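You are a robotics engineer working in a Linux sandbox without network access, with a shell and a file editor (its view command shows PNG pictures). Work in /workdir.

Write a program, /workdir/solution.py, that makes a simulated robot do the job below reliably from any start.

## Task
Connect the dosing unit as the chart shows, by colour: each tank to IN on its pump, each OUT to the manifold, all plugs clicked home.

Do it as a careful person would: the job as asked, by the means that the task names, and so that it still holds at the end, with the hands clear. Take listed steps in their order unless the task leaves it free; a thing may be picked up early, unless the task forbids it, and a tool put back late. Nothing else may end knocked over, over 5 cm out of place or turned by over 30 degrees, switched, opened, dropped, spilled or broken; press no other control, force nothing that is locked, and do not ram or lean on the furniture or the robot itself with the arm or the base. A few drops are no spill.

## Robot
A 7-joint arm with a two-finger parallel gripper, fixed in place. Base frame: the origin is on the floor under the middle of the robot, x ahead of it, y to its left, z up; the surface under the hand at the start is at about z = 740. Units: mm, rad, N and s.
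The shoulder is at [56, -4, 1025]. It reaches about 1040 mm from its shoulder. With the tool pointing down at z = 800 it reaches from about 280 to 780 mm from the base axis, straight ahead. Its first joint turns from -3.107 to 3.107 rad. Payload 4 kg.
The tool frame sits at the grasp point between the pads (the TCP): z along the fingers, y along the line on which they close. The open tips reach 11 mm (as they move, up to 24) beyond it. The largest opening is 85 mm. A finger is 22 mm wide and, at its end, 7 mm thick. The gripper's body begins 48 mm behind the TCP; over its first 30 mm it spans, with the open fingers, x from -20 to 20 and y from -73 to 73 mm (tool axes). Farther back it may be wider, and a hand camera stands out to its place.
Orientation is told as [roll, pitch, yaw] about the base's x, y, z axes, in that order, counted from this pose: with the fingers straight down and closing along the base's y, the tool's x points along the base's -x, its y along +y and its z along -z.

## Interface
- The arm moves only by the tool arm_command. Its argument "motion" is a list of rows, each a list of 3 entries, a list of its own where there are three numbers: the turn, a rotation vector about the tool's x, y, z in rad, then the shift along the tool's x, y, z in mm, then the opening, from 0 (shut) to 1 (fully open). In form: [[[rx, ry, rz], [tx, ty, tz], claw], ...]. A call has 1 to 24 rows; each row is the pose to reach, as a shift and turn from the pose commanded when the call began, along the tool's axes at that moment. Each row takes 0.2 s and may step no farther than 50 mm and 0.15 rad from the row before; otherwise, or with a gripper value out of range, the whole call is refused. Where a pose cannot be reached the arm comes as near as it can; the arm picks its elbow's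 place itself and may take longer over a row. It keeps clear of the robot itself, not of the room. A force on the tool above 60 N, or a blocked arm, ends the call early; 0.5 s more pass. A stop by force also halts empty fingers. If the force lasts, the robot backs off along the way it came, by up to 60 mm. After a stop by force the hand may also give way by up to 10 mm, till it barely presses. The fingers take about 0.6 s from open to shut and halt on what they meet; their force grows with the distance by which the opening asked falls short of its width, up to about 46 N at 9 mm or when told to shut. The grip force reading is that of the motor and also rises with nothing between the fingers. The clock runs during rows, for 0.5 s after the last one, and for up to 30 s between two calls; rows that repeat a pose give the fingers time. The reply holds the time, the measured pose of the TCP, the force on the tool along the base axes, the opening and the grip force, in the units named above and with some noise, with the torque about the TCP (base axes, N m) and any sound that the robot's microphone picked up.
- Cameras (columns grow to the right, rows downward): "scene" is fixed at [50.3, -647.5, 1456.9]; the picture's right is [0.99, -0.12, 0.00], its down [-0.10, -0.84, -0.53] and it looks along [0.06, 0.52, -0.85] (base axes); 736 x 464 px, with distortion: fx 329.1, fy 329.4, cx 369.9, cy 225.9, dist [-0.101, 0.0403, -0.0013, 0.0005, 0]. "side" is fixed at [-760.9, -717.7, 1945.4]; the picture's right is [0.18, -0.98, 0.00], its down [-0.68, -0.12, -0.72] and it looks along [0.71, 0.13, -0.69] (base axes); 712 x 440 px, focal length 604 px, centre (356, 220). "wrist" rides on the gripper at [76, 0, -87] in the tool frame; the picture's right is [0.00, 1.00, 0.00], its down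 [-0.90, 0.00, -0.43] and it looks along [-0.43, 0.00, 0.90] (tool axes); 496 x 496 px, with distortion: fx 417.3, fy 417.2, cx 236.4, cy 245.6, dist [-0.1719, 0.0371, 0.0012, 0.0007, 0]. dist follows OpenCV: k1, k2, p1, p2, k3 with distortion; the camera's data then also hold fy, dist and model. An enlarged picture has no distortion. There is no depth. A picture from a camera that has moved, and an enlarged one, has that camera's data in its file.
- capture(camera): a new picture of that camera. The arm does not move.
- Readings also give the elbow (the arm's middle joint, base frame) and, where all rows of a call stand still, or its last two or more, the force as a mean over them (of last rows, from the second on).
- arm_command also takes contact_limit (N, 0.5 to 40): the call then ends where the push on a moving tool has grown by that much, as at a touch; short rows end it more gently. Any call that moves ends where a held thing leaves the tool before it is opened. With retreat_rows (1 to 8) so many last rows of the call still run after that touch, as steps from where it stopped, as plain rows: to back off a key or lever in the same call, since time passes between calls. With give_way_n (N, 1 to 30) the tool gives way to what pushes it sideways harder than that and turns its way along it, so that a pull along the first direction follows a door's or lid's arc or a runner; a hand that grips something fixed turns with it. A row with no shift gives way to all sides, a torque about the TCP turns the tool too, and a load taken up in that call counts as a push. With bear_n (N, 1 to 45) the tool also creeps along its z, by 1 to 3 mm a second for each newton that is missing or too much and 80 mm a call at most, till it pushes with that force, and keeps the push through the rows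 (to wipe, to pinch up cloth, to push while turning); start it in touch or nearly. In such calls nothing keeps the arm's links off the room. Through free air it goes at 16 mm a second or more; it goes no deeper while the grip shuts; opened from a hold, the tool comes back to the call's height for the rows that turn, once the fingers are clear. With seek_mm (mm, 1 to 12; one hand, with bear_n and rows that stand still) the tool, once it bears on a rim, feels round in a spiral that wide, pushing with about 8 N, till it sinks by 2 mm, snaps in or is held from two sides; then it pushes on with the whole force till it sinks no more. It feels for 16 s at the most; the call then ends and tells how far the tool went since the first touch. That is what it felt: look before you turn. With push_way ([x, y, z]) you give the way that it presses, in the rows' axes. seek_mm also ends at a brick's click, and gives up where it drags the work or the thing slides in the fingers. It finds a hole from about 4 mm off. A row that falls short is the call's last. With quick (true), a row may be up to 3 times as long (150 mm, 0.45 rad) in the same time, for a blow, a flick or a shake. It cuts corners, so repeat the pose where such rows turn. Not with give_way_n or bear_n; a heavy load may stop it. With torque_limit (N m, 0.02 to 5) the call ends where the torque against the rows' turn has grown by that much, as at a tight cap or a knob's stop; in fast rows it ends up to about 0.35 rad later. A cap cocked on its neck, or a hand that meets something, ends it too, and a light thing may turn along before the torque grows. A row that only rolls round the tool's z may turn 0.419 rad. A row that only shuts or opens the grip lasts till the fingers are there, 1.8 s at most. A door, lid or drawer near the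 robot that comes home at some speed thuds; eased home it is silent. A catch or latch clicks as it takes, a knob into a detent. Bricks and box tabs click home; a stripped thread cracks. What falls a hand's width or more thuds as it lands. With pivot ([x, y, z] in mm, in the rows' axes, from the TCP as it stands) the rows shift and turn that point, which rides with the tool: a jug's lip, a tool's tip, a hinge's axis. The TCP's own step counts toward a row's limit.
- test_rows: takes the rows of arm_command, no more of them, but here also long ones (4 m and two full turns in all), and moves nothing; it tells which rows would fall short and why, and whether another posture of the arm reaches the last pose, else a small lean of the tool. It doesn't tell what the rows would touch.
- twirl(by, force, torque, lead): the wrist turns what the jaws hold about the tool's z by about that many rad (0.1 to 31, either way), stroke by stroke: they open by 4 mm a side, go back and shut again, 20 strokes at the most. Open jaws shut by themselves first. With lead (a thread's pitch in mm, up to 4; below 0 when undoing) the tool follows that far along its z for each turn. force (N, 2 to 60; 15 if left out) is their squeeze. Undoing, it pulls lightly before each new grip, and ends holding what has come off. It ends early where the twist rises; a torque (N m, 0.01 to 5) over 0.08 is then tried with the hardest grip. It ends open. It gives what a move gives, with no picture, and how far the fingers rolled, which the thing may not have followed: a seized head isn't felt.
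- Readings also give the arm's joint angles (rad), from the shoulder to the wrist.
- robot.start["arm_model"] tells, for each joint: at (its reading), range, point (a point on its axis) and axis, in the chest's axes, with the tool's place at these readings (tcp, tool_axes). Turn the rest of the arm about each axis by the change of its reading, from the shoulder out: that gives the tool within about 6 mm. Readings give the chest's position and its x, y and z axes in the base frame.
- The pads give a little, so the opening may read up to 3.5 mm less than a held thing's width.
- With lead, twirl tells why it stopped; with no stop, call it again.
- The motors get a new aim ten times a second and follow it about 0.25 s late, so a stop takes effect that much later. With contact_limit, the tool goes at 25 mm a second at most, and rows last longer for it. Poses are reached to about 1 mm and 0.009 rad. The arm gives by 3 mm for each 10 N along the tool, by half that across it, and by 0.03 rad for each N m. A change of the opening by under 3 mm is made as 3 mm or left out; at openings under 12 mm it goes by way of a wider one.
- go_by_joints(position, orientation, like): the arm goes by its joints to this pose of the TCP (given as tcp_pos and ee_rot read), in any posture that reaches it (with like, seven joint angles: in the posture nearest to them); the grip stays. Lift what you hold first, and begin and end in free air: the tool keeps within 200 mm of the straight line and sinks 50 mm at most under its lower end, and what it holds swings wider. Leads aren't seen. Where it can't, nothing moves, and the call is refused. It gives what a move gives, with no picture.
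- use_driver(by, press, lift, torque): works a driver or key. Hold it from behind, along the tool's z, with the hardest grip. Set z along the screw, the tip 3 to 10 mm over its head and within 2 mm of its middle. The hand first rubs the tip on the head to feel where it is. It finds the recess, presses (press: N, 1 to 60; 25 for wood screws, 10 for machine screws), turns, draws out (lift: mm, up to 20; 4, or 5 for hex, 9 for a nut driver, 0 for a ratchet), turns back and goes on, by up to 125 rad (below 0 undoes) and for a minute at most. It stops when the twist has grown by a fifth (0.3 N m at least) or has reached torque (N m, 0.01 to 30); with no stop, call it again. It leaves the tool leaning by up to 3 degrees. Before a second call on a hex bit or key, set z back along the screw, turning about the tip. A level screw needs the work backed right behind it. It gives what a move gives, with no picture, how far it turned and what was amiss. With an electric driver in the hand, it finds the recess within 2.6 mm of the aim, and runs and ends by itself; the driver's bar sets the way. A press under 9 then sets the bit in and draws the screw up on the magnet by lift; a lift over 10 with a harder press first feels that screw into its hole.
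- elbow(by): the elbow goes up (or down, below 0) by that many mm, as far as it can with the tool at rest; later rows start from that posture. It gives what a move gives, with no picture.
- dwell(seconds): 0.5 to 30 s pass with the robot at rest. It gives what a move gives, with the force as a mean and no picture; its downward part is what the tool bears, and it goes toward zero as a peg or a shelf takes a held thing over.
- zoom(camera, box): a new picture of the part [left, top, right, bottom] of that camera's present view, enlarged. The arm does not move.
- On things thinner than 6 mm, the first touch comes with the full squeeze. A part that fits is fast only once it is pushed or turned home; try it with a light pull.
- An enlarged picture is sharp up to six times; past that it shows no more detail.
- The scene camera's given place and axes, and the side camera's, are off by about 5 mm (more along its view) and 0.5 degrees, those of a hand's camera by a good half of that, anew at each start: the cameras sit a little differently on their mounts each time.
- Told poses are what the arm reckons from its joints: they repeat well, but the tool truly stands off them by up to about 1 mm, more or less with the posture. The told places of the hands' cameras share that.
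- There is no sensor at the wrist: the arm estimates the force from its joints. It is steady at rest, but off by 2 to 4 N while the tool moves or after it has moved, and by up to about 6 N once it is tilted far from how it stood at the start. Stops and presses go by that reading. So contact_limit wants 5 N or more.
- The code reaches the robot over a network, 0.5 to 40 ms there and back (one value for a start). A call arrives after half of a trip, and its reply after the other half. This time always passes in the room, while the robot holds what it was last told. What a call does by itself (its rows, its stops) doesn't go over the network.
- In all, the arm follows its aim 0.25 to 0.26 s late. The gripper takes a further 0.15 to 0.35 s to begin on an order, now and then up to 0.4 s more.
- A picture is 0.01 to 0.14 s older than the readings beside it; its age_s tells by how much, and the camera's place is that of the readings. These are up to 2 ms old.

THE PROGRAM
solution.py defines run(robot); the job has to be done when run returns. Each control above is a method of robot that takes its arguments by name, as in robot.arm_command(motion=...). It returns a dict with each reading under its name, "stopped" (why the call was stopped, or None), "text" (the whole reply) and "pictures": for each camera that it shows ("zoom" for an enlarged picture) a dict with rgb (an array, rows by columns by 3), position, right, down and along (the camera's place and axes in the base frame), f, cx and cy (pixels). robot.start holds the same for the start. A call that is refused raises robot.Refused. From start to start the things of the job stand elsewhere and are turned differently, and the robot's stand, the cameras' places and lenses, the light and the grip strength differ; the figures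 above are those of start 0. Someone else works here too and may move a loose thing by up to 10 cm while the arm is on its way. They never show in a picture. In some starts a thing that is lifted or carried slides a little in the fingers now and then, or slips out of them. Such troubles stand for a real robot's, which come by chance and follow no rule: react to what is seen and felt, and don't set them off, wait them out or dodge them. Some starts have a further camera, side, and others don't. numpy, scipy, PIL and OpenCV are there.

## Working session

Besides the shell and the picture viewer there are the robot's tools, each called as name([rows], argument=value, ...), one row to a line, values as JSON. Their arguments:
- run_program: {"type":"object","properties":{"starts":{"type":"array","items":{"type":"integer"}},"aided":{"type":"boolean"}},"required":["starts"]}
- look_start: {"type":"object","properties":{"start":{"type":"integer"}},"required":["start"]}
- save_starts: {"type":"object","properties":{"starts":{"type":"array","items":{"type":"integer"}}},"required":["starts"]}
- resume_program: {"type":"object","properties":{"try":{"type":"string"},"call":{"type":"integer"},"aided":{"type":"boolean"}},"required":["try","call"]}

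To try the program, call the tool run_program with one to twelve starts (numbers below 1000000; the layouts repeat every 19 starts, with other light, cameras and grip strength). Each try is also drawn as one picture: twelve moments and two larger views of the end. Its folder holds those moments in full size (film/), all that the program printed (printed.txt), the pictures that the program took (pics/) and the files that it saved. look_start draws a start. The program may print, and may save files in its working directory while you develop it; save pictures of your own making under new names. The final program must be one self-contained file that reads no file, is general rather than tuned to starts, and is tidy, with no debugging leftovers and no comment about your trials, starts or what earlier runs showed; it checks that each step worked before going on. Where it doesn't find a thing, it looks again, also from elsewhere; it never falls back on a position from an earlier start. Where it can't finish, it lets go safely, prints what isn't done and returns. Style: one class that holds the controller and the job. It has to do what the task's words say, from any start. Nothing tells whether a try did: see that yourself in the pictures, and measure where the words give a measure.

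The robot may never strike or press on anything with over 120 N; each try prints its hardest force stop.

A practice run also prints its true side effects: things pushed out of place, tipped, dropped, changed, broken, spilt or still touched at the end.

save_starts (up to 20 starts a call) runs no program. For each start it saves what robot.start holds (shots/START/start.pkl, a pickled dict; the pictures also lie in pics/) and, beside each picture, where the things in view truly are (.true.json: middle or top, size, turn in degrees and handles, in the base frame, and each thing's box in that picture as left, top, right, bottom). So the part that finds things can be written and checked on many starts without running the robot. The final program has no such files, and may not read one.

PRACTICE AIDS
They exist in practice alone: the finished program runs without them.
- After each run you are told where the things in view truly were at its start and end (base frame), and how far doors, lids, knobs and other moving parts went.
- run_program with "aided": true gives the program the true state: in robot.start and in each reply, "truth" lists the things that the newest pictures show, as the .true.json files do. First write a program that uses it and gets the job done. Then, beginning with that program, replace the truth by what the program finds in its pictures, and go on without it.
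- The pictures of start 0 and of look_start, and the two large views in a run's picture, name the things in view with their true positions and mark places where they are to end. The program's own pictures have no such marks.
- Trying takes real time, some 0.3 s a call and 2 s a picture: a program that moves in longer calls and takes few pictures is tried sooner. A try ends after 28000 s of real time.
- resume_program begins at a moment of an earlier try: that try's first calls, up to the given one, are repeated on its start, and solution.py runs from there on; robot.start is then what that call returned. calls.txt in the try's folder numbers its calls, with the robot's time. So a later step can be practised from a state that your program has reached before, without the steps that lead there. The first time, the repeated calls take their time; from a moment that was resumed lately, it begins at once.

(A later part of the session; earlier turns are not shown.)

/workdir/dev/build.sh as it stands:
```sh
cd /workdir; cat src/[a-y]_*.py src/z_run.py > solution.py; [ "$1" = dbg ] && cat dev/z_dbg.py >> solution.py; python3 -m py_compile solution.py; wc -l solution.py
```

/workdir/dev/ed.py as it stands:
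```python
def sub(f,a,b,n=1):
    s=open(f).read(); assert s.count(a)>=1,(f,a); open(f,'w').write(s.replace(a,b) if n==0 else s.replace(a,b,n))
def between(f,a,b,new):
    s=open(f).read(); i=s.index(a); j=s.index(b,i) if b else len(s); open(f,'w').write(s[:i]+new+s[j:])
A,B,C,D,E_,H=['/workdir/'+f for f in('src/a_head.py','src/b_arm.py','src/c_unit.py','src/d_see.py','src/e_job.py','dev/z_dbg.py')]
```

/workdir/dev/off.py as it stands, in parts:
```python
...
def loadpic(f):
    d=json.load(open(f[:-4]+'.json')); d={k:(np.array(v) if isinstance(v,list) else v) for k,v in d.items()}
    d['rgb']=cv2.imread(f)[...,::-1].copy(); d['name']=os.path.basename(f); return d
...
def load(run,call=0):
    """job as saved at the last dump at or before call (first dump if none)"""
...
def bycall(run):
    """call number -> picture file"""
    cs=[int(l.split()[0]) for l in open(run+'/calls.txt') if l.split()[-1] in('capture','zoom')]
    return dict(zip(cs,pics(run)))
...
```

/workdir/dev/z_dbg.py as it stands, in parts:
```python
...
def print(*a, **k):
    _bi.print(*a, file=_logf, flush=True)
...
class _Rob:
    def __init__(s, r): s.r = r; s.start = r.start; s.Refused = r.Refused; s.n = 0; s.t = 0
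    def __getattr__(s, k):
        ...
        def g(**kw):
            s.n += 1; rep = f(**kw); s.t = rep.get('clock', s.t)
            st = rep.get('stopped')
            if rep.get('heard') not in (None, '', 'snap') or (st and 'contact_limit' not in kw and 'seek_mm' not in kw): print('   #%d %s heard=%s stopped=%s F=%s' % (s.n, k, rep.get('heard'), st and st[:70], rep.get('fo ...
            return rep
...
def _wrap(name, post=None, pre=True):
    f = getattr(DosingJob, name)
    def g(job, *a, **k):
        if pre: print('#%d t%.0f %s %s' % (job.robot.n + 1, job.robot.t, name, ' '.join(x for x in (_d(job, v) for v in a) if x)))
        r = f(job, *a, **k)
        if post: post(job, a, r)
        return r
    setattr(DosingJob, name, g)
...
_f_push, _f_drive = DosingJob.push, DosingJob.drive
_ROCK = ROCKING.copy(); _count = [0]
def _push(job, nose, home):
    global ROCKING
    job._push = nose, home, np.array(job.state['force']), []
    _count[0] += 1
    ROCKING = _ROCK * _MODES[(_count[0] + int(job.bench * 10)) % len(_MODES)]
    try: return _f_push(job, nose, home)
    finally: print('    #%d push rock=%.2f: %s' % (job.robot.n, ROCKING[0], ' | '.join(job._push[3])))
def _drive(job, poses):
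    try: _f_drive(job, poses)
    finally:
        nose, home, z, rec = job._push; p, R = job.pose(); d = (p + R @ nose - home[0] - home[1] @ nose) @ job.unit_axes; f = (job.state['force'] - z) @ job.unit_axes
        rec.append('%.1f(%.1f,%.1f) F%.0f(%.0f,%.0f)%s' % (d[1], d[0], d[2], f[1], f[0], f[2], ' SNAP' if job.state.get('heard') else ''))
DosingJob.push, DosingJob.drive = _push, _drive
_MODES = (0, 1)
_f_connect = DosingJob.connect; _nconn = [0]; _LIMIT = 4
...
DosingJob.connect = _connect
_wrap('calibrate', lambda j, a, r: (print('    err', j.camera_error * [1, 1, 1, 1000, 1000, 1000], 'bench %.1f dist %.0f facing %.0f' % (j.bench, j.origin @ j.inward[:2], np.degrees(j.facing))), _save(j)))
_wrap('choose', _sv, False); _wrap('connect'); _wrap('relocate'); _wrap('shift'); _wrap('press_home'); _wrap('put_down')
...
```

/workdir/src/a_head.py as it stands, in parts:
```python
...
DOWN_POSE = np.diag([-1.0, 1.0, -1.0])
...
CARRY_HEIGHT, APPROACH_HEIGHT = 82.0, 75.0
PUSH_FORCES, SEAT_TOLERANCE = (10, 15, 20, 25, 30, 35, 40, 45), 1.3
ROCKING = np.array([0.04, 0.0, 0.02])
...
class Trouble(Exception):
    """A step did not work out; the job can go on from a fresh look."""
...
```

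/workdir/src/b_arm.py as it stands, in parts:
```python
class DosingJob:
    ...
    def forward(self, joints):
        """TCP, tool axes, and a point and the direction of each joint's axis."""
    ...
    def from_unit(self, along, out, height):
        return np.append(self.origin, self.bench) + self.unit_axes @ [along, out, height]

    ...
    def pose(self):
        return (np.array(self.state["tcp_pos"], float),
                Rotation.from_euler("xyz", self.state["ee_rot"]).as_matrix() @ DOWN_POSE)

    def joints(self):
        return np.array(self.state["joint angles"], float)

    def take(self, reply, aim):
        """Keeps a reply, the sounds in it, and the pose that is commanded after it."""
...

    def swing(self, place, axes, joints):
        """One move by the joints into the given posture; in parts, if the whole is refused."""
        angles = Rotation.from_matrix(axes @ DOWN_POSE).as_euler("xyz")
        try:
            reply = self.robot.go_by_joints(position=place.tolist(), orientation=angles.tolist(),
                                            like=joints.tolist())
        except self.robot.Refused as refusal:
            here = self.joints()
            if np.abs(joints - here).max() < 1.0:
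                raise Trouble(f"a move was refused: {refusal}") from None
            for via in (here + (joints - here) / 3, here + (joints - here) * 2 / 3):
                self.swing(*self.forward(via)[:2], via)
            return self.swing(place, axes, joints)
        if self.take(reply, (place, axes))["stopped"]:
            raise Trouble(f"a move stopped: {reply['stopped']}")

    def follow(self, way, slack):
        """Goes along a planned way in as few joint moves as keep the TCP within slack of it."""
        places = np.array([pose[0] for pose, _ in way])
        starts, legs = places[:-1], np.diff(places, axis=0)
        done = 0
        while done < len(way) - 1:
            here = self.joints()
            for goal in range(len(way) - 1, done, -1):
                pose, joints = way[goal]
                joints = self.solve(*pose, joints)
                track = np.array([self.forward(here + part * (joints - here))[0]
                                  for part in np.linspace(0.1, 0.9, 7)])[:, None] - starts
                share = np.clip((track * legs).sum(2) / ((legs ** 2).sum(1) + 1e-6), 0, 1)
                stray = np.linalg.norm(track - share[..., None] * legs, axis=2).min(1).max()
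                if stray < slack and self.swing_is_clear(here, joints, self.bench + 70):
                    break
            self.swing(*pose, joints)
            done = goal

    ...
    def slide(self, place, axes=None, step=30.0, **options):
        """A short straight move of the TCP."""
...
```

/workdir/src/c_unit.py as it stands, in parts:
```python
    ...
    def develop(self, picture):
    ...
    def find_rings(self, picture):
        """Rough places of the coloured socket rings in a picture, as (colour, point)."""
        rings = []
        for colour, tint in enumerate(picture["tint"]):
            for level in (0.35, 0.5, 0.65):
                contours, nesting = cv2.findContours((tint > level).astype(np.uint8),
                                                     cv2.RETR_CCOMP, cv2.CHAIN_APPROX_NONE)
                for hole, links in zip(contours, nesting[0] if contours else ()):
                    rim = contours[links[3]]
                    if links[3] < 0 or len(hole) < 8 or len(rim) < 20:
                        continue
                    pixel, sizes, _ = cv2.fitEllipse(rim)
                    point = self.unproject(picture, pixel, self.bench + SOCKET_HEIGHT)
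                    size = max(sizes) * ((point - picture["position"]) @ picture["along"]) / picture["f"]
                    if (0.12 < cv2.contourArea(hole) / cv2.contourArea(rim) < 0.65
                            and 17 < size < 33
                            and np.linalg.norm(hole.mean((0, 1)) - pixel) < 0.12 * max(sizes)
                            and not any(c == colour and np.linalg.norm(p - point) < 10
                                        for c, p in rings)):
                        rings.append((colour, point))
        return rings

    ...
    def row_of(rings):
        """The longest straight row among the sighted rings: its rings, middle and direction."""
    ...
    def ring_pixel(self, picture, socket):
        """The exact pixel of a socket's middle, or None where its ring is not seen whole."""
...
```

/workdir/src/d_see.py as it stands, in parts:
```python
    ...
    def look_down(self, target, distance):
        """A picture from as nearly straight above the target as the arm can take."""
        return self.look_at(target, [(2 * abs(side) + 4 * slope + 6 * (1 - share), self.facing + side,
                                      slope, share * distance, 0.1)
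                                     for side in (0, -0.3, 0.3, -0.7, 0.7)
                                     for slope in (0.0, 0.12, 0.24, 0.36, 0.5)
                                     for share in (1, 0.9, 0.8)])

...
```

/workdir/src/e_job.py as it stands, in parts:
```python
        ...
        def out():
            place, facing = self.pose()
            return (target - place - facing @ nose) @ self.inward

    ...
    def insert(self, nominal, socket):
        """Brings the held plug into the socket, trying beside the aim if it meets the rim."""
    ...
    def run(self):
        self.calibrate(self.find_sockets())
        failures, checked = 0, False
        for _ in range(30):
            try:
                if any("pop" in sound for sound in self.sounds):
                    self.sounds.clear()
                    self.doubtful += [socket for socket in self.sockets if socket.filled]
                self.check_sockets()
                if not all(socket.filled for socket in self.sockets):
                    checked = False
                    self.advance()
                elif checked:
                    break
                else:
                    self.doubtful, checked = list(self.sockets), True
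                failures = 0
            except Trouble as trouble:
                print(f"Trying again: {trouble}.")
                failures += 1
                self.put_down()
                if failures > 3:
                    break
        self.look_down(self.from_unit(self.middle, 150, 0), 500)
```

View /workdir/dev/v.png

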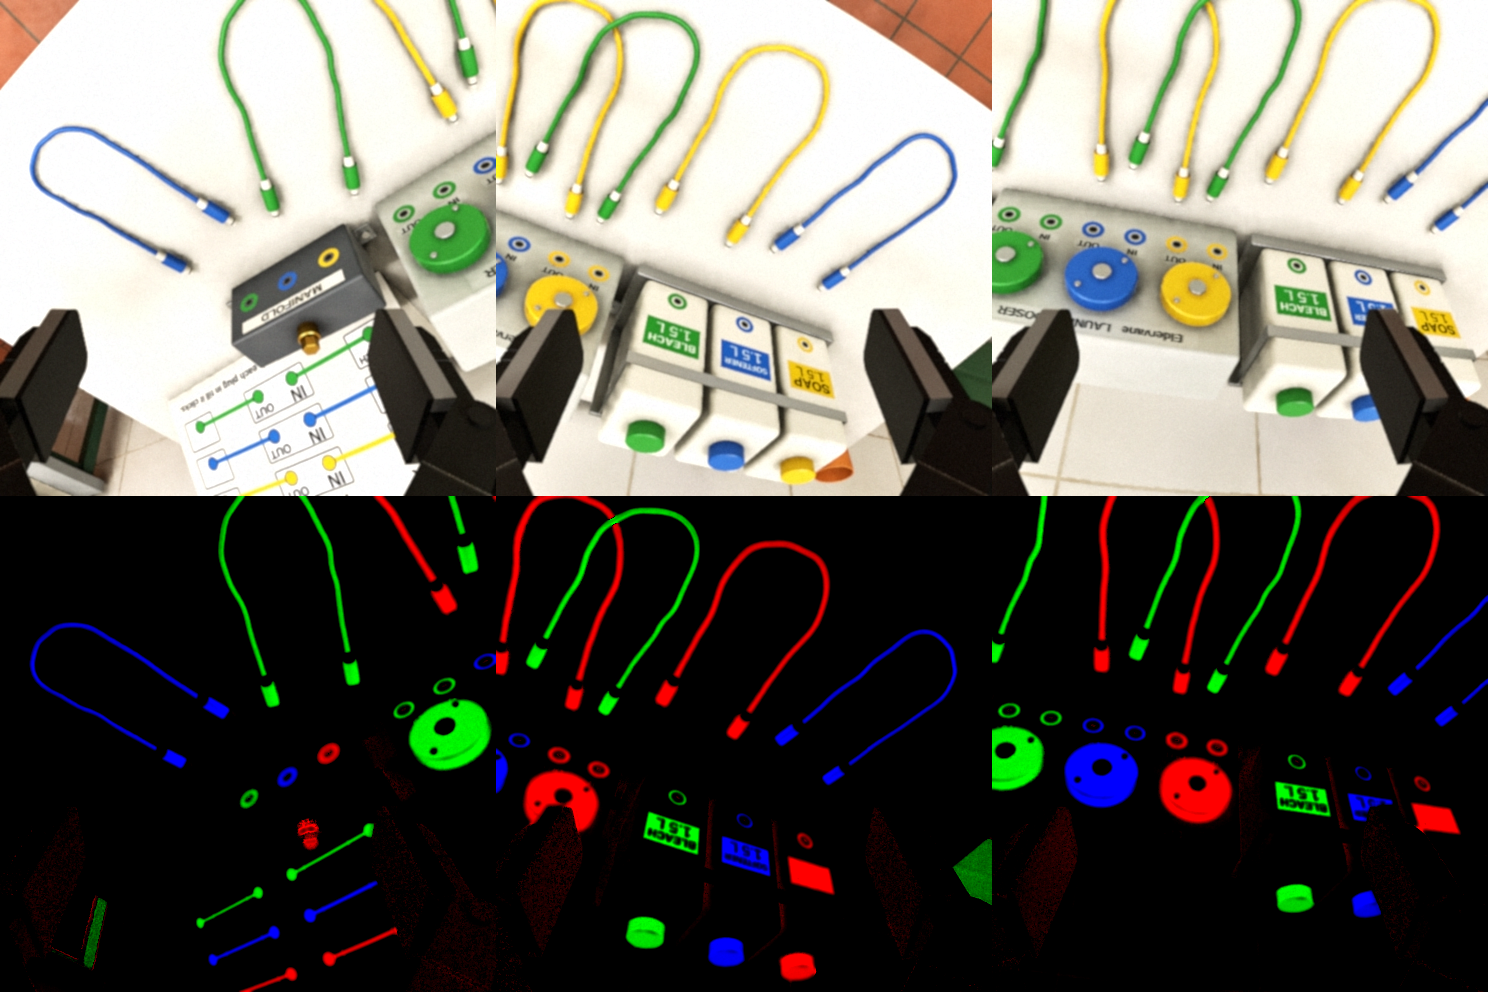

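```bash
cd /workdir; python3 - <<'E'
import sys; sys.path.insert(0,'/workdir/dev')
from ed import *
sub(C,"for level in (0.35, 0.5, 0.65):","for level in (0.5, 0.35, 0.65, 0.2, 0.1):")
sub(C,"cv2.contourArea(rim) < 0.65","cv2.contourArea(rim) < 0.7")
E
cat > dev/t5.py <<'E'
import sys; sys.path.insert(0,'/workdir/dev')
from off import *
for run in sys.argv[1:]:
    job,fs=load(run,0); socks=job.sockets; bench=job.bench; job.bench=740.
    rings=[]; out=[]
    for i,f in enumerate(fs[:5]):
        p=job.develop(loadpic(f)); r=job.find_rings(p); rings+=r
        row,m,d=job.row_of(rings)
        false=sum(1 for c,q in r if socks and min(np.linalg.norm(s.place-q) for s in socks if s.colour==c)>15)
        out.append('%d/%d:%d'%(len(r),false,len(row)))
    cnt=[]
    if socks:
        job.bench=bench
        n0=int(sorted(glob.glob(run+'/job_*'))[0][-8:-4]); bc=bycall(run)
        ps=[job.develop(loadpic(f)) for c,f in bc.items() if c<=n0]
        cnt=[sum(job.ring_pixel(p,s) is not None for p in ps) for s in socks]
    print(run[5:],' '.join(out),''.join('ybg'[c] for c,_ in row),cnt)
E
python3 dev/t5.py runs/010* runs/012*
```

```text
010_start38 1/0:0 9/0:9 9/0:12 3/0:12 6/0:12 ybgyybbggybg [3, 4, 5, 5, 3, 5, 5, 4, 4, 5, 5, 2]
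010_start39 4/0:4 9/0:9 6/0:12 3/0:12 5/0:12 ybgyybbggybg [3, 5, 5, 5, 3, 5, 5, 5, 5, 5, 5, 4]
010_start40 6/0:6 9/0:11 7/0:12 4/1:12 6/0:12 ybgyybbggybg [3, 5, 5, 4, 3, 5, 5, 5, 5, 5, 5, 2]
010_start41 7/1:6 8/0:9 7/0:12 2/0:12 3/0:12 ybgyybbggybg [4, 5, 5, 4, 4, 5, 6, 5, 5, 5, 5, 3]
010_start42 4/0:4 9/0:9 9/0:12 4/1:12 7/0:12 ybgyybbggybg [4, 6, 5, 4, 4, 5, 5, 4, 6, 5, 4, 3]
010_start43 9/0:9 7/0:10 6/0:12 1/0:12 0/0:12 ybgyybbggybg []
010_start44 9/0:9 8/0:11 4/0:12 3/0:12 5/0:12 ybgyybbggybg [3, 5, 5, 5, 4, 5, 5, 4, 6, 5, 4, 3]
010_start45 8/0:8 9/0:12 3/0:12 6/0:12 10/1:12 ybgyybbggybg [3, 5, 5, 4, 3, 5, 5, 4, 4, 5, 4, 2]
012_start1 11/2:9 6/0:12 4/0:12 3/0:12 5/0:12 ybgyybbggybg [4, 6, 5, 3, 3, 5, 5, 4, 6, 5, 5, 2]
012_start2 6/0:6 8/0:10 7/0:12 4/0:12 7/0:12 ybgyybbggybg [3, 5, 5, 3, 3, 6, 5, 5, 6, 5, 5, 3]
012_start3 2/0:0 0/0:0 7/0:7 9/0:11 5/0:12 ybgyybbggybg [4, 5, 5, 5, 3, 5, 5, 5, 7, 5, 5, 3]
012_start4 2/0:0 0/0:0 10/1:9 7/0:11 3/0:12 ybgyybbggybg [3, 5, 5, 5, 4, 5, 5, 4, 6, 5, 4, 3]
012_start6 9/0:9 9/1:11 5/1:12 3/0:12 5/0:12 ybgyybbggybg [3, 5, 5, 3, 4, 5, 5, 4, 6, 5, 5, 2]
012_start7 5/1:4 11/1:10 8/1:12 3/0:12 5/0:12 ybgyybbggybg [3, 5, 5, 4, 3, 5, 5, 5, 6, 4, 5, 3]
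012_start8 4/0:4 5/0:6 6/0:10 3/0:10 1/0:10 ybgyybgybg [4, 7, 6, 6, 4, 6, 6, 6, 7, 6, 6, 3]
012_start9 7/0:7 5/0:9 4/0:11 2/0:11 2/0:11 ybgybbggybg [4, 6, 6, 5, 3, 7, 6, 6, 4, 6, 7, 4]
```

```bash
cd /workdir; grep -B4 -A3 "refused" runs/012_start4/log.txt runs/012_start6/log.txt | cut -c1-170; grep -c refused runs/010*/printed.txt; grep -i refus runs/012_start4/calls.txt
```

```text
runs/012_start4/log.txt-    #83 n=1 -> g[287, 90, 8]/39°>S s0.84 green tank
runs/012_start4/log.txt-#87 t122 connect g[286, 89, 8]/38°>S s0.97 green tank
runs/012_start4/log.txt-    #93 2view g[286, 89, 7]/38°>S s0.87 moved [-0.3 -0.  -1.2] pitch -0
runs/012_start4/log.txt-    #98 grip[295, 100, 27] w16 lean32 dz -0.8 width 15.6
runs/012_start4/log.txt:Trying again: a move was refused: it found no way there; nothing moved.
runs/012_start4/log.txt-#103 t157 put_down 
runs/012_start4/log.txt-    #113 n=1 -> g[251, 90, 8]/48°>S s0.86 green tank
runs/012_start4/log.txt-#117 t185 connect g[250, 89, 8]/48°>S s0.97 green tank
--
runs/012_start6/log.txt-    #173 n=1 -> y[513, 100, 8]/-45°>S s0.77 yellow manifold
runs/012_start6/log.txt-#177 t266 connect y[513, 99, 8]/-44°>S s0.94 yellow manifold
runs/012_start6/log.txt-    #182 2view y[513, 99, 7]/-44°>S s0.84 moved [-0.1 -0.2 -0.5] pitch 0
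runs/012_start6/log.txt-    #187 grip[503, 109, 27] w16 lean32 dz -0.8 width 15.9
runs/012_start6/log.txt:Trying again: a move was refused: it found no way there; nothing moved.
runs/012_start6/log.txt-#192 t288 put_down 
runs/012_start6/log.txt-    #202 n=1 -> y[535, 71, 8]/-44°>S s0.76 yellow manifold
runs/012_start6/log.txt-#206 t316 connect y[535, 71, 8]/-42°>S s0.94 yellow manifold
runs/010_start38/printed.txt:1
runs/010_start39/printed.txt:1
runs/010_start40/printed.txt:5
runs/010_start41/printed.txt:2
runs/010_start42/printed.txt:2
runs/010_start43/printed.txt:0
runs/010_start44/printed.txt:3
runs/010_start45/printed.txt:0
```

```bash
cd /workdir; python3 - <<'E'
import sys; sys.path.insert(0,'/workdir/dev')
from ed import *
sub(A,"(10, 15, 20, 25, 30, 35, 40, 45), 1.3","(10, 15, 20, 25, 30, 35, 40, 45), 2.8")
between(B,"    def swing(self","    def follow(",'''    def swing(self, place, axes, joints):
        """One move by the joints into the given posture. If that is refused, a long move is made
        in parts and a short one by rows."""
        angles = Rotation.from_matrix(axes @ DOWN_POSE).as_euler("xyz")
        try:
            reply = self.robot.go_by_joints(position=place.tolist(), orientation=angles.tolist(),
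                                            like=joints.tolist())
        except self.robot.Refused:
            here = self.joints()
            move = self.swing if np.abs(joints - here).max() > 1.0 else lambda p, r, _: self.slide(p, r)
            for via in (here + (joints - here) / 3, here + (joints - here) * 2 / 3):
                move(*self.forward(via)[:2], via)
            move(place, axes, joints)
            reply = self.state
        if self.take(reply, (place, axes))["stopped"] or np.linalg.norm(self.pose()[0] - place) > 15:
            raise Trouble(f"a move fell short: {reply['stopped']}")

''')
between(H,"_MODES = (0, 1)","_wrap('calibrate'","")
sub(H,"""    global ROCKING
""","")
sub(H,"""    _count[0] += 1
    ROCKING = _ROCK * _MODES[(_count[0] + int(job.bench * 10)) % len(_MODES)]
""","")
sub(H,"_ROCK = ROCKING.copy(); _count = [0]\n","")
sub(H,"print('    #%d push rock=%.2f: %s' % (job.robot.n, ROCKING[0], ' | '.join(job._push[3])))","print('    #%d push: %s' % (job.robot.n, ' | '.join(job._push[3])))")
sub(H,"""rec.append('%.1f(%.1f,%.1f) F%.0f(%.0f,%.0f)%s' % (d[1], d[0], d[2], f[1], f[0], f[2], ' SNAP' if job.state.get('heard') else ''))""",
"""rec.append('%.1f F%.0f%s' % (d[1], f[1], ' ' + job.state['heard'] if job.state.get('heard') else ''))""")
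sub(H,"""            s.n += 1; rep = f(**kw); s.t = rep.get('clock', s.t)
""","""            try: rep = f(**kw)
            except s.Refused as e:
                print('   #%d REFUSED %s %s from %s %s to %s %s' % (s.n, k, str(e)[:60], s.last['tcp_pos'], s.last['joint angles'], np.round(kw.get('position', 0)), [round(x, 2) for x in kw.get('like', [])])); raise
            s.n += 1; s.t = rep.get('clock', s.t)
            if 'tcp_pos' in rep: s.last = rep
""")
sub(H,"s.n = 0; s.t = 0","s.n = 0; s.t = 0; s.last = r.start")
sub(E_,"""        self.look_down(self.from_unit(self.middle, 150, 0), 500)""","""        try:
            self.look_down(self.from_unit(self.middle, 150, 0), 500)
        except Trouble:
            pass""")
sub(E_,"for _ in range(30):","for _ in range(45):")
E
sh dev/build.sh dbg
```

```text
1580 solution.py
```

run_program(starts=[46,47,48,49,50,51,52,53,54,55,56,57])

```text
start 46: the program ran to its end; ended at 1009 s after 598 calls; force stops 0; side effects: none; picture: runs/013_start46/film.png
truly, at the start (base frame, mm): blue hose middle [340.0, 344.0, 744.0]; blue hose plug middle [468.0, 322.0, 748.0], turned -120.0 degrees; blue hose plug middle [423.0, 244.0, 748.0], turned -120.0 degrees; yellow hose middle [385.0, 28.0, 744.0]; yellow hose plug middle [518.0, 55.0, 748.0], turned -97.0 degrees; yellow hose plug middle [493.0, -33.0, 748.0], turned -96.0 degrees; green hose middle [368.0, 62.0, 746.0]; green hose plug middle [492.0, 100.0, 748.0], turned -93.0 degrees; green hose plug middle [489.0, 13.0, 748.0], turned -93.0 degrees; yellow hose middle [313.0, -203.0, 745.0]; yellow hose plug middle [401.0, -109.0, 748.0], turned -63.0 degrees; yellow hose plug middle [438.0, -181.0, 749.0], turned -59.0 degrees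; green hose middle [324.0, -245.0, 746.0]; green hose plug middle [458.0, -255.0, 748.0], turned -116.0 degrees; green hose plug middle [401.0, -358.0, 748.0], turned -126.0 degrees; blue hose middle [319.0, -519.0, 744.0]
truly, at the end (base frame, mm): blue hose middle [340.0, 344.0, 744.0]; blue hose plug middle [468.0, 322.0, 748.0], turned -120.0 degrees; blue hose plug middle [423.0, 244.0, 748.0], turned -120.0 degrees; yellow hose middle [448.0, 156.0, 763.0]; yellow hose plug middle [547.0, 295.0, 785.0], turned -90.0 degrees; yellow hose plug middle [548.0, 18.0, 785.0], turned -91.0 degrees; green hose middle [407.0, 141.0, 748.0]; green hose plug middle [519.0, 107.0, 748.0], turned -127.0 degrees; green hose plug middle [516.0, 74.0, 749.0], turned -108.0 degrees; yellow hose middle [470.0, -202.0, 772.0]; yellow hose plug middle [548.0, -30.0, 785.0], turned -88.0 degrees; yellow hose plug middle [534.0, -332.0, 748.0], turned -91.0 degrees; green hose middle [454.0, -293.0, 775.0]; green hose plug middle [548.0, -218.0, 785.0], turned -88.0 degrees; green hose plug middle [548.0, -419.0, 785.0], turned -92.0 degrees; blue hose middle [419.0, -169.0, 760.0]
END t1008 cpu 33 filled 7 home 7

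start 47: the program ran to its end; ended at 1135 s after 680 calls; force stops 0; side effects: none; picture: runs/013_start47/film.png
truly, at the start (base frame, mm): blue hose middle [254.0, 406.0, 744.0]; blue hose plug middle [382.0, 385.0, 748.0], turned -120.0 degrees; blue hose plug middle [338.0, 307.0, 748.0], turned -120.0 degrees; yellow hose middle [381.0, 201.0, 744.0]; yellow hose plug middle [470.0, 296.0, 748.0], turned -63.0 degrees; yellow hose plug middle [511.0, 216.0, 748.0], turned -63.0 degrees; green hose middle [302.0, 60.0, 746.0]; green hose plug middle [422.0, 114.0, 748.0], turned -84.0 degrees; green hose plug middle [426.0, 24.0, 748.0], turned -86.0 degrees; yellow hose middle [359.0, -11.0, 744.0]; yellow hose plug middle [436.0, 100.0, 748.0], turned -57.0 degrees; yellow hose plug middle [499.0, -19.0, 748.0], turned -74.0 degrees; green hose middle [372.0, -141.0, 744.0]; green hose plug middle [501.0, -152.0, 748.0], turned -115.0 degrees; green hose plug middle [463.0, -234.0, 748.0], turned -115.0 degrees; blue hose middle [305.0, -389.0, 744.0]
truly, at the end (base frame, mm): blue hose middle [449.0, 165.0, 767.0]; blue hose plug middle [548.0, 305.0, 785.0], turned -89.0 degrees; blue hose plug middle [548.0, 24.0, 785.0], turned -91.0 degrees; yellow hose middle [447.0, 256.0, 769.0]; yellow hose plug middle [548.0, 394.0, 785.0], turned -89.0 degrees; yellow hose plug middle [548.0, 117.0, 785.0], turned -90.0 degrees; green hose middle [486.0, 72.0, 778.0]; green hose plug middle [548.0, 214.0, 785.0], turned -88.0 degrees; green hose plug middle [548.0, -70.0, 785.0], turned -92.0 degrees; yellow hose middle [448.0, -71.0, 764.0]; yellow hose plug middle [547.0, 70.0, 785.0], turned -88.0 degrees; yellow hose plug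 middle [548.0, -209.0, 785.0], turned -92.0 degrees; green hose middle [435.0, -219.0, 763.0]; green hose plug middle [547.0, -118.0, 785.0], turned -89.0 degrees; green hose plug middle [548.0, -320.0, 785.0], turned -91.0 degrees; blue hose middle [441.0, -143.0, 765.0]
END t1135 cpu 37 filled 12 home 12

start 48: the program ran to its end; ended at 952 s after 631 calls; force stops 0; side effects: none; picture: runs/013_start48/film.png
truly, at the start (base frame, mm): blue hose middle [-32.0, 561.0, 744.0]; blue hose plug middle [23.0, 678.0, 748.0], turned -45.0 degrees; blue hose plug middle [86.0, 615.0, 748.0], turned -45.0 degrees; yellow hose middle [57.0, 471.0, 744.0]; yellow hose plug middle [152.0, 559.0, 748.0], turned -67.0 degrees; yellow hose plug middle [187.0, 476.0, 748.0], turned -67.0 degrees; green hose middle [262.0, 284.0, 744.0]; green hose plug middle [303.0, 409.0, 748.0], turned -37.0 degrees; green hose plug middle [371.0, 352.0, 748.0], turned -38.0 degrees; yellow hose middle [301.0, 348.0, 750.0]; yellow hose plug middle [308.0, 478.0, 748.0], turned -23.0 degrees; yellow hose plug middle [393.0, 441.0, 748.0], turned -25.0 degrees; green hose middle [383.0, 255.0, 744.0]; green hose plug middle [449.0, 371.0, 748.0], turned -48.0 degrees; green hose plug middle [502.0, 298.0, 748.0], turned -47.0 degrees; blue hose middle [484.0, 163.0, 744.0]
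truly, at the end (base frame, mm): blue hose middle [236.0, 539.0, 769.0]; blue hose plug middle [207.0, 709.0, 785.0], turned -44.0 degrees; blue hose plug middle [406.0, 510.0, 785.0], turned -46.0 degrees; yellow hose middle [170.0, 603.0, 770.0]; yellow hose plug middle [144.0, 772.0, 785.0], turned -44.0 degrees; yellow hose plug middle [339.0, 577.0, 785.0], turned -46.0 degrees; green hose middle [301.0, 475.0, 766.0]; green hose plug middle [271.0, 645.0, 785.0], turned -43.0 degrees; green hose plug middle [472.0, 444.0, 785.0], turned -47.0 degrees; yellow hose middle [402.0, 373.0, 765.0]; yellow hose plug middle [373.0, 543.0, 785.0], turned -44.0 degrees; yellow hose plug middle [571.0, 345.0, 784.0], turned -46.0 degrees; green hose middle [497.0, 260.0, 763.0]; green hose plug middle [506.0, 410.0, 785.0], turned -44.0 degrees; green hose plug middle [649.0, 267.0, 785.0], turned -45.0 degrees; blue hose middle [447.0, 316.0, 769.0]
END t952 cpu 35 filled 12 home 12

start 49: the program ran to its end; ended at 1493 s after 886 calls; force stops 2, the hardest at 87 N; side effects: none; picture: runs/013_start49/film.png
truly, at the start (base frame, mm): blue hose middle [344.0, 495.0, 744.0]; blue hose plug middle [473.0, 513.0, 748.0], turned -102.0 degrees; blue hose plug middle [454.0, 425.0, 748.0], turned -102.0 degrees; yellow hose middle [322.0, 259.0, 744.0]; yellow hose plug middle [410.0, 355.0, 748.0], turned -63.0 degrees; yellow hose plug middle [451.0, 275.0, 748.0], turned -63.0 degrees; green hose middle [334.0, 148.0, 744.0]; green hose plug middle [453.0, 207.0, 748.0], turned -83.0 degrees; green hose plug middle [458.0, 124.0, 748.0], turned -79.0 degrees; yellow hose middle [282.0, -22.0, 744.0]; yellow hose plug middle [399.0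, -21.0, 748.0], turned -115.0 degrees; yellow hose plug middle [397.0, -90.0, 748.0], turned -104.0 degrees; green hose middle [411.0, -94.0, 748.0]; green hose plug middle [481.0, 14.0, 749.0], turned -55.0 degrees; green hose plug middle [535.0, -53.0, 748.0], turned -51.0 degrees; blue hose middle [329.0, -250.0, 744.0]
truly, at the end (base frame, mm): blue hose middle [449.0, 266.0, 774.0]; blue hose plug middle [548.0, 405.0, 785.0], turned -90.0 degrees; blue hose plug middle [548.0, 124.0, 785.0], turned -91.0 degrees; yellow hose middle [447.0, 356.0, 766.0]; yellow hose plug middle [548.0, 494.0, 785.0], turned -88.0 degrees; yellow hose plug middle [548.0, 218.0, 785.0], turned -91.0 degrees; green hose middle [462.0, 154.0, 767.0]; green hose plug middle [546.0, 314.0, 785.0], turned -87.0 degrees; green hose plug middle [547.0, 29.0, 784.0], turned -89.0 degrees; yellow hose middle [449.0, 28.0, 764.0]; yellow hose plug middle [547.0, 170.0, 785.0], turned -88.0 degrees; yellow hose plug middle [548.0, -109.0, 785.0], turned -92.0 degrees; green hose middle [409.0, 75.0, 752.0]; green hose plug middle [515.0, 129.0, 749.0], turned -88.0 degrees; green hose plug middle [534.0, 92.0, 749.0], turned -64.0 degrees; blue hose middle [441.0, -43.0, 764.0]
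END t1493 cpu 66 filled 10 home 10

start 50: the program ran to its end; ended at 706 s after 431 calls; force stops 0; side effects: none; picture: runs/013_start50/film.png
truly, at the start (base frame, mm): blue hose middle [420.0, 229.0, 744.0]; blue hose plug middle [522.0, 311.0, 748.0], turned -71.0 degrees; blue hose plug middle [550.0, 226.0, 748.0], turned -71.0 degrees; yellow hose middle [340.0, 158.0, 746.0]; yellow hose plug middle [470.0, 155.0, 749.0], turned -111.0 degrees; yellow hose plug middle [439.0, 74.0, 748.0], turned -112.0 degrees; green hose middle [419.0, 8.0, 748.0]; green hose plug middle [523.0, 91.0, 748.0], turned -75.0 degrees; green hose plug middle [545.0, 5.0, 748.0], turned -75.0 degrees; yellow hose middle [345.0, -166.0, 746.0]; yellow hose plug middle [475.0, -130.0, 748.0], turned -94.0 degrees; yellow hose plug middle [456.0, -236.0, 754.0], turned -102.0 degrees; green hose middle [402.0, -245.0, 744.0]; green hose plug middle [526.0, -288.0, 748.0], turned -129.0 degrees; green hose plug middle [468.0, -357.0, 748.0], turned -129.0 degrees; blue hose middle [455.0, -468.0, 744.0]
truly, at the end (base frame, mm): blue hose middle [456.0, -22.0, 762.0]; blue hose plug middle [531.0, 104.0, 772.0], turned -54.0 degrees; blue hose plug middle [598.0, -76.0, 786.0], turned -91.0 degrees; yellow hose middle [498.0, 153.0, 767.0]; yellow hose plug middle [598.0, 295.0, 785.0], turned -89.0 degrees; yellow hose plug middle [598.0, 18.0, 785.0], turned -91.0 degrees; green hose middle [516.0, -9.0, 775.0]; green hose plug middle [596.0, 116.0, 785.0], turned -92.0 degrees; green hose plug middle [598.0, -170.0, 785.0], turned -92.0 degrees; yellow hose middle [499.0, -169.0, 762.0]; yellow hose plug middle [598.0, -30.0, 785.0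], turned -89.0 degrees; yellow hose plug middle [598.0, -309.0, 785.0], turned -92.0 degrees; green hose middle [402.0, -245.0, 744.0]; green hose plug middle [517.0, -296.0, 748.0], turned -136.0 degrees; green hose plug middle [468.0, -357.0, 748.0], turned -129.0 degrees; blue hose middle [455.0, -468.0, 744.0]
END t706 cpu 24 filled 7 home 7

start 51: the program ran to its end; ended at 1324 s after 770 calls; force stops 0; side effects: none; picture: runs/013_start51/film.png
truly, at the start (base frame, mm): blue hose middle [421.0, 365.0, 744.0]; blue hose plug middle [551.0, 372.0, 748.0], turned -107.0 degrees; blue hose plug middle [525.0, 286.0, 748.0], turned -107.0 degrees; yellow hose middle [329.0, 104.0, 744.0]; yellow hose plug middle [416.0, 201.0, 748.0], turned -61.0 degrees; yellow hose plug middle [455.0, 125.0, 748.0], turned -60.0 degrees; green hose middle [340.0, -97.0, 744.0]; green hose plug middle [436.0, 4.0, 748.0], turned -62.0 degrees; green hose plug middle [473.0, -115.0, 748.0], turned -75.0 degrees; yellow hose middle [328.0, -18.0, 750.0]; yellow hose plug middle [465.0, -4.0, 759.0], turned -104.0 degrees; yellow hose plug middle [423.0, -108.0, 748.0], turned -110.0 degrees; green hose middle [323.0, -288.0, 744.0]; green hose plug middle [427.0, -212.0, 748.0], turned -73.0 degrees; green hose plug middle [448.0, -280.0, 748.0], turned -65.0 degrees; blue hose middle [318.0, -488.0, 745.0]
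truly, at the end (base frame, mm): blue hose middle [500.0, 126.0, 775.0]; blue hose plug middle [598.0, 255.0, 785.0], turned -90.0 degrees; blue hose plug middle [597.0, -26.0, 785.0], turned -91.0 degrees; yellow hose middle [497.0, 206.0, 768.0]; yellow hose plug middle [598.0, 345.0, 785.0], turned -89.0 degrees; yellow hose plug middle [598.0, 68.0, 785.0], turned -91.0 degrees; green hose middle [499.0, 23.0, 764.0]; green hose plug middle [598.0, 165.0, 785.0], turned -89.0 degrees; green hose plug middle [597.0, -120.0, 785.0], turned -92.0 degrees; yellow hose middle [498.0, -120.0, 767.0]; yellow hose plug middle [598.0, 20.0, 785.0], turned -88.0 degrees; yellow hose plug middle [598.0, -259.0, 785.0], turned -91.0 degrees; green hose middle [485.0, -268.0, 766.0]; green hose plug middle [598.0, -167.0, 785.0], turned -89.0 degrees; green hose plug middle [598.0, -370.0, 785.0], turned -90.0 degrees; blue hose middle [491.0, -195.0, 770.0]
END t1324 cpu 44 filled 12 home 12

start 52: the program ran to its end; ended at 1814 s after 1183 calls; force stops 0; side effects: none; picture: runs/013_start52/film.png
truly, at the start (base frame, mm): blue hose middle [410.0, 430.0, 744.0]; blue hose plug middle [538.0, 449.0, 748.0], turned -102.0 degrees; blue hose plug middle [520.0, 361.0, 748.0], turned -102.0 degrees; yellow hose middle [304.0, 167.0, 744.0]; yellow hose plug middle [437.0, 164.0, 748.0], turned -109.0 degrees; yellow hose plug middle [399.0, 87.0, 748.0], turned -108.0 degrees; green hose middle [436.0, 71.0, 744.0]; green hose plug middle [548.0, 137.0, 748.0], turned -80.0 degrees; green hose plug middle [564.0, 49.0, 748.0], turned -79.0 degrees; yellow hose middle [390.0, 6.0, 746.0]; yellow hose plug middle [491.0, 81.0, 748.0],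 turned -75.0 degrees; yellow hose plug middle [521.0, 5.0, 748.0], turned -72.0 degrees; green hose middle [366.0, -225.0, 744.0]; green hose plug middle [482.0, -166.0, 748.0], turned -83.0 degrees; green hose plug middle [493.0, -255.0, 748.0], turned -83.0 degrees; blue hose middle [474.0, -441.0, 744.0]
truly, at the end (base frame, mm): blue hose middle [410.0, 430.0, 744.0]; blue hose plug middle [538.0, 449.0, 748.0], turned -102.0 degrees; blue hose plug middle [520.0, 361.0, 748.0], turned -102.0 degrees; yellow hose middle [307.0, 164.0, 744.0]; yellow hose plug middle [437.0, 164.0, 748.0], turned -110.0 degrees; yellow hose plug middle [404.0, 74.0, 748.0], turned -113.0 degrees; green hose middle [439.0, 56.0, 744.0]; green hose plug middle [549.0, 142.0, 748.0], turned -74.0 degrees; green hose plug middle [570.0, 3.0, 748.0], turned -90.0 degrees; yellow hose middle [460.0, -117.0, 756.0]; yellow hose plug middle [529.0, 37.0, 749.0], turned -52.0 degrees; yellow hose plug middle [597.0, -209.0, 785.0], turned -91.0 degrees; green hose middle [366.0, -226.0, 744.0]; green hose plug middle [481.0, -167.0, 748.0], turned -83.0 degrees; green hose plug middle [493.0, -255.0, 748.0], turned -83.0 degrees; blue hose middle [474.0, -441.0, 744.0]
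END t1814 cpu 111 filled 1 home 1

start 53: the program ran to its end; ended at 2131 s after 1329 calls; force stops 0; side effects: none; picture: runs/013_start53/film.png
truly, at the start (base frame, mm): blue hose middle [409.0, 308.0, 744.0]; blue hose plug middle [508.0, 393.0, 748.0], turned -70.0 degrees; blue hose plug middle [539.0, 308.0, 748.0], turned -69.0 degrees; yellow hose middle [395.0, 164.0, 748.0]; yellow hose plug middle [506.0, 201.0, 748.0], turned 122.0 degrees; yellow hose plug middle [508.0, 161.0, 750.0], turned 74.0 degrees; green hose middle [375.0, 113.0, 744.0]; green hose plug middle [504.0, 138.0, 748.0], turned -98.0 degrees; green hose plug middle [488.0, 50.0, 748.0], turned -99.0 degrees; yellow hose middle [379.0, -108.0, 745.0]; yellow hose plug middle [479.0, -40.0, 748.0], turned -67.0 degrees; yellow hose plug middle [514.0, -123.0, 748.0], turned -67.0 degrees; green hose middle [294.0, -102.0, 744.0]; green hose plug middle [423.0, -87.0, 748.0], turned -104.0 degrees; green hose plug middle [402.0, -175.0, 748.0], turned -104.0 degrees; blue hose middle [421.0, -271.0, 744.0]
truly, at the end (base frame, mm): blue hose middle [497.0, 165.0, 773.0]; blue hose plug middle [598.0, 305.0, 785.0], turned -90.0 degrees; blue hose plug middle [598.0, 24.0, 785.0], turned -91.0 degrees; yellow hose middle [497.0, 256.0, 771.0]; yellow hose plug middle [598.0, 118.0, 785.0], turned 89.0 degrees; yellow hose plug middle [598.0, 395.0, 785.0], turned 91.0 degrees; green hose middle [500.0, 72.0, 763.0]; green hose plug middle [598.0, 215.0, 785.0], turned -88.0 degrees; green hose plug middle [598.0, -70.0, 785.0], turned -92.0 degrees; yellow hose middle [499.0, -64.0, 765.0]; yellow hose plug middle [598.0, 70.0, 785.0], turned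 -88.0 degrees; yellow hose plug middle [598.0, -209.0, 784.0], turned -91.0 degrees; green hose middle [485.0, -225.0, 770.0]; green hose plug middle [598.0, -118.0, 785.0], turned -89.0 degrees; green hose plug middle [598.0, -320.0, 785.0], turned -90.0 degrees; blue hose middle [490.0, -143.0, 767.0]
END t2131 cpu 70 filled 12 home 12

start 54: the program ran to its end; ended at 899 s after 593 calls; force stops 0; side effects: none; picture: runs/013_start54/film.png
truly, at the start (base frame, mm): blue hose middle [-21.0, 518.0, 744.0]; blue hose plug middle [-34.0, 647.0, 748.0], turned -14.0 degrees; blue hose plug middle [53.0, 625.0, 748.0], turned -14.0 degrees; yellow hose middle [75.0, 385.0, 743.0]; yellow hose plug middle [143.0, 507.0, 748.0], turned -48.0 degrees; yellow hose plug middle [212.0, 389.0, 748.0], turned -68.0 degrees; green hose middle [157.0, 440.0, 744.0]; green hose plug middle [235.0, 542.0, 748.0], turned -58.0 degrees; green hose plug middle [285.0, 470.0, 748.0], turned -57.0 degrees; yellow hose middle [285.0, 305.0, 746.0]; yellow hose plug middle [322.0, 432.0, 748.0], turned -34.0 degrees; yellow hose plug middle [374.0, 387.0, 748.0], turned -25.0 degrees; green hose middle [390.0, 315.0, 744.0]; green hose plug middle [485.0, 404.0, 748.0], turned -67.0 degrees; green hose plug middle [520.0, 321.0, 748.0], turned -67.0 degrees; blue hose middle [538.0, 138.0, 744.0]
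truly, at the end (base frame, mm): blue hose middle [201.0, 574.0, 771.0]; blue hose plug middle [172.0, 744.0, 785.0], turned -45.0 degrees; blue hose plug middle [371.0, 546.0, 785.0], turned -46.0 degrees; yellow hose middle [136.0, 640.0, 763.0]; yellow hose plug middle [108.0, 808.0, 785.0], turned -45.0 degrees; yellow hose plug middle [304.0, 612.0, 785.0], turned -46.0 degrees; green hose middle [267.0, 511.0, 765.0]; green hose plug middle [236.0, 681.0, 785.0], turned -44.0 degrees; green hose plug middle [437.0, 479.0, 785.0], turned -47.0 degrees; yellow hose middle [365.0, 409.0, 767.0]; yellow hose plug middle [338.0, 578.0, 785.0], turned -43.0 degrees; yellow hose plug middle [535.0, 381.0, 785.0], turned -47.0 degrees; green hose middle [463.0, 294.0, 763.0]; green hose plug middle [471.0, 445.0, 785.0], turned -44.0 degrees; green hose plug middle [614.0, 303.0, 785.0], turned -45.0 degrees; blue hose middle [413.0, 352.0, 765.0]
END t899 cpu 28 filled 12 home 12

start 55: the program ran to its end; ended at 1252 s after 740 calls; force stops 0; side effects: none; picture: runs/013_start55/film.png
truly, at the start (base frame, mm): blue hose middle [267.0, 284.0, 744.0]; blue hose plug middle [388.0, 331.0, 748.0], turned -89.0 degrees; blue hose plug middle [389.0, 241.0, 748.0], turned -89.0 degrees; yellow hose middle [374.0, 180.0, 744.0]; yellow hose plug middle [504.0, 192.0, 748.0], turned -107.0 degrees; yellow hose plug middle [479.0, 106.0, 748.0], turned -107.0 degrees; green hose middle [374.0, -5.0, 744.0]; green hose plug middle [476.0, 50.0, 748.0], turned -68.0 degrees; green hose plug middle [509.0, -34.0, 748.0], turned -68.0 degrees; yellow hose middle [296.0, -78.0, 744.0]; yellow hose plug middle [426.0, -74.0, 748.0], turned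 -108.0 degrees; yellow hose plug middle [397.0, -159.0, 748.0], turned -108.0 degrees; green hose middle [359.0, -237.0, 744.0]; green hose plug middle [483.0, -199.0, 748.0], turned -93.0 degrees; green hose plug middle [478.0, -289.0, 748.0], turned -93.0 degrees; blue hose middle [384.0, -415.0, 744.0]
truly, at the end (base frame, mm): blue hose middle [447.0, 115.0, 770.0]; blue hose plug middle [548.0, 255.0, 785.0], turned -89.0 degrees; blue hose plug middle [547.0, -26.0, 785.0], turned -91.0 degrees; yellow hose middle [449.0, 205.0, 763.0]; yellow hose plug middle [548.0, 345.0, 785.0], turned -89.0 degrees; yellow hose plug middle [548.0, 68.0, 785.0], turned -91.0 degrees; green hose middle [451.0, 30.0, 764.0]; green hose plug middle [548.0, 164.0, 785.0], turned -88.0 degrees; green hose plug middle [548.0, -120.0, 785.0], turned -91.0 degrees; yellow hose middle [463.0, -149.0, 775.0]; yellow hose plug middle [548.0, 20.0, 785.0], turned -88.0 degrees; yellow hose plug middle [547.0, -260.0, 784.0], turned -89.0 degrees; green hose middle [435.0, -268.0, 764.0]; green hose plug middle [548.0, -168.0, 785.0], turned -89.0 degrees; green hose plug middle [548.0, -370.0, 785.0], turned -91.0 degrees; blue hose middle [444.0, -185.0, 768.0]
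END t1252 cpu 37 filled 12 home 12

start 56: the program ran to its end; ended at 948 s after 637 calls; force stops 0; side effects: none; picture: runs/013_start56/film.png
truly, at the start (base frame, mm): blue hose middle [80.0, 572.0, 744.0]; blue hose plug middle [84.0, 702.0, 748.0], turned -22.0 degrees; blue hose plug middle [167.0, 669.0, 748.0], turned -22.0 degrees; yellow hose middle [200.0, 458.0, 744.0]; yellow hose plug middle [274.0, 565.0, 748.0], turned -55.0 degrees; yellow hose plug middle [325.0, 491.0, 748.0], turned -55.0 degrees; green hose middle [280.0, 312.0, 744.0]; green hose plug middle [325.0, 431.0, 748.0], turned -41.0 degrees; green hose plug middle [386.0, 385.0, 748.0], turned -36.0 degrees; yellow hose middle [301.0, 308.0, 746.0]; yellow hose plug middle [384.0, 418.0, 748.0], turned -55.0 degrees; yellow hose plug middle [427.0, 319.0, 748.0], turned -61.0 degrees; green hose middle [445.0, 263.0, 744.0]; green hose plug middle [523.0, 367.0, 748.0], turned -55.0 degrees; green hose plug middle [572.0, 292.0, 748.0], turned -57.0 degrees; blue hose middle [487.0, 134.0, 744.0]
truly, at the end (base frame, mm): blue hose middle [236.0, 540.0, 770.0]; blue hose plug middle [207.0, 709.0, 785.0], turned -45.0 degrees; blue hose plug middle [406.0, 510.0, 785.0], turned -46.0 degrees; yellow hose middle [172.0, 604.0, 763.0]; yellow hose plug middle [144.0, 773.0, 785.0], turned -44.0 degrees; yellow hose plug middle [339.0, 577.0, 785.0], turned -46.0 degrees; green hose middle [302.0, 475.0, 765.0]; green hose plug middle [271.0, 645.0, 785.0], turned -43.0 degrees; green hose plug middle [472.0, 444.0, 785.0], turned -47.0 degrees; yellow hose middle [400.0, 373.0, 768.0]; yellow hose plug middle [373.0, 543.0, 785.0], turned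 -44.0 degrees; yellow hose plug middle [570.0, 345.0, 785.0], turned -47.0 degrees; green hose middle [496.0, 260.0, 763.0]; green hose plug middle [506.0, 410.0, 785.0], turned -45.0 degrees; green hose plug middle [648.0, 267.0, 785.0], turned -46.0 degrees; blue hose middle [448.0, 315.0, 771.0]
END t948 cpu 29 filled 12 home 12

start 57: the program ran to its end; ended at 923 s after 586 calls; force stops 0; side effects: none; picture: runs/013_start57/film.png
truly, at the start (base frame, mm): blue hose middle [409.0, -88.0, 744.0]; blue hose plug middle [485.0, -193.0, 748.0], turned -164.0 degrees; blue hose plug middle [398.0, -218.0, 748.0], turned -165.0 degrees; yellow hose middle [388.0, -186.0, 747.0]; yellow hose plug middle [470.0, -296.0, 748.0], turned -165.0 degrees; yellow hose plug middle [347.0, -316.0, 748.0], turned -176.0 degrees; green hose middle [365.0, -335.0, 744.0]; green hose plug middle [491.0, -368.0, 748.0], turned -125.0 degrees; green hose plug middle [439.0, -442.0, 748.0], turned -125.0 degrees; yellow hose middle [164.0, -452.0, 746.0]; yellow hose plug middle [292.0, -470.0, 748.0], turned -117.0 degrees; yellow hose plug middle [260.0, -532.0, 748.0], turned -110.0 degrees; green hose middle [89.0, -507.0, 748.0]; green hose plug middle [185.0, -588.0, 748.0], turned -148.0 degrees; green hose plug middle [147.0, -613.0, 748.0], turned -131.0 degrees; blue hose middle [67.0, -572.0, 744.0]
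truly, at the end (base frame, mm): blue hose middle [432.0, -343.0, 776.0]; blue hose plug middle [603.0, -313.0, 785.0], turned -135.0 degrees; blue hose plug middle [404.0, -512.0, 785.0], turned -136.0 degrees; yellow hose middle [496.0, -275.0, 772.0]; yellow hose plug middle [666.0, -250.0, 785.0], turned -133.0 degrees; yellow hose plug middle [471.0, -445.0, 785.0], turned -137.0 degrees; green hose middle [369.0, -406.0, 766.0]; green hose plug middle [539.0, -377.0, 785.0], turned -133.0 degrees; green hose plug middle [337.0, -577.0, 785.0], turned -137.0 degrees; yellow hose middle [267.0, -506.0, 777.0]; yellow hose plug middle [437.0, -479.0, 784.0], turned -135.0 degrees; yellow hose plug middle [239.0, -677.0, 785.0], turned -137.0 degrees; green hose middle [224.0, -582.0, 789.0]; green hose plug middle [337.0, -530.0, 754.0], turned 130.0 degrees; green hose plug middle [304.0, -612.0, 785.0], turned 45.0 degrees; blue hose middle [220.0, -557.0, 815.0]
END t923 cpu 48 filled 11 home 11
```

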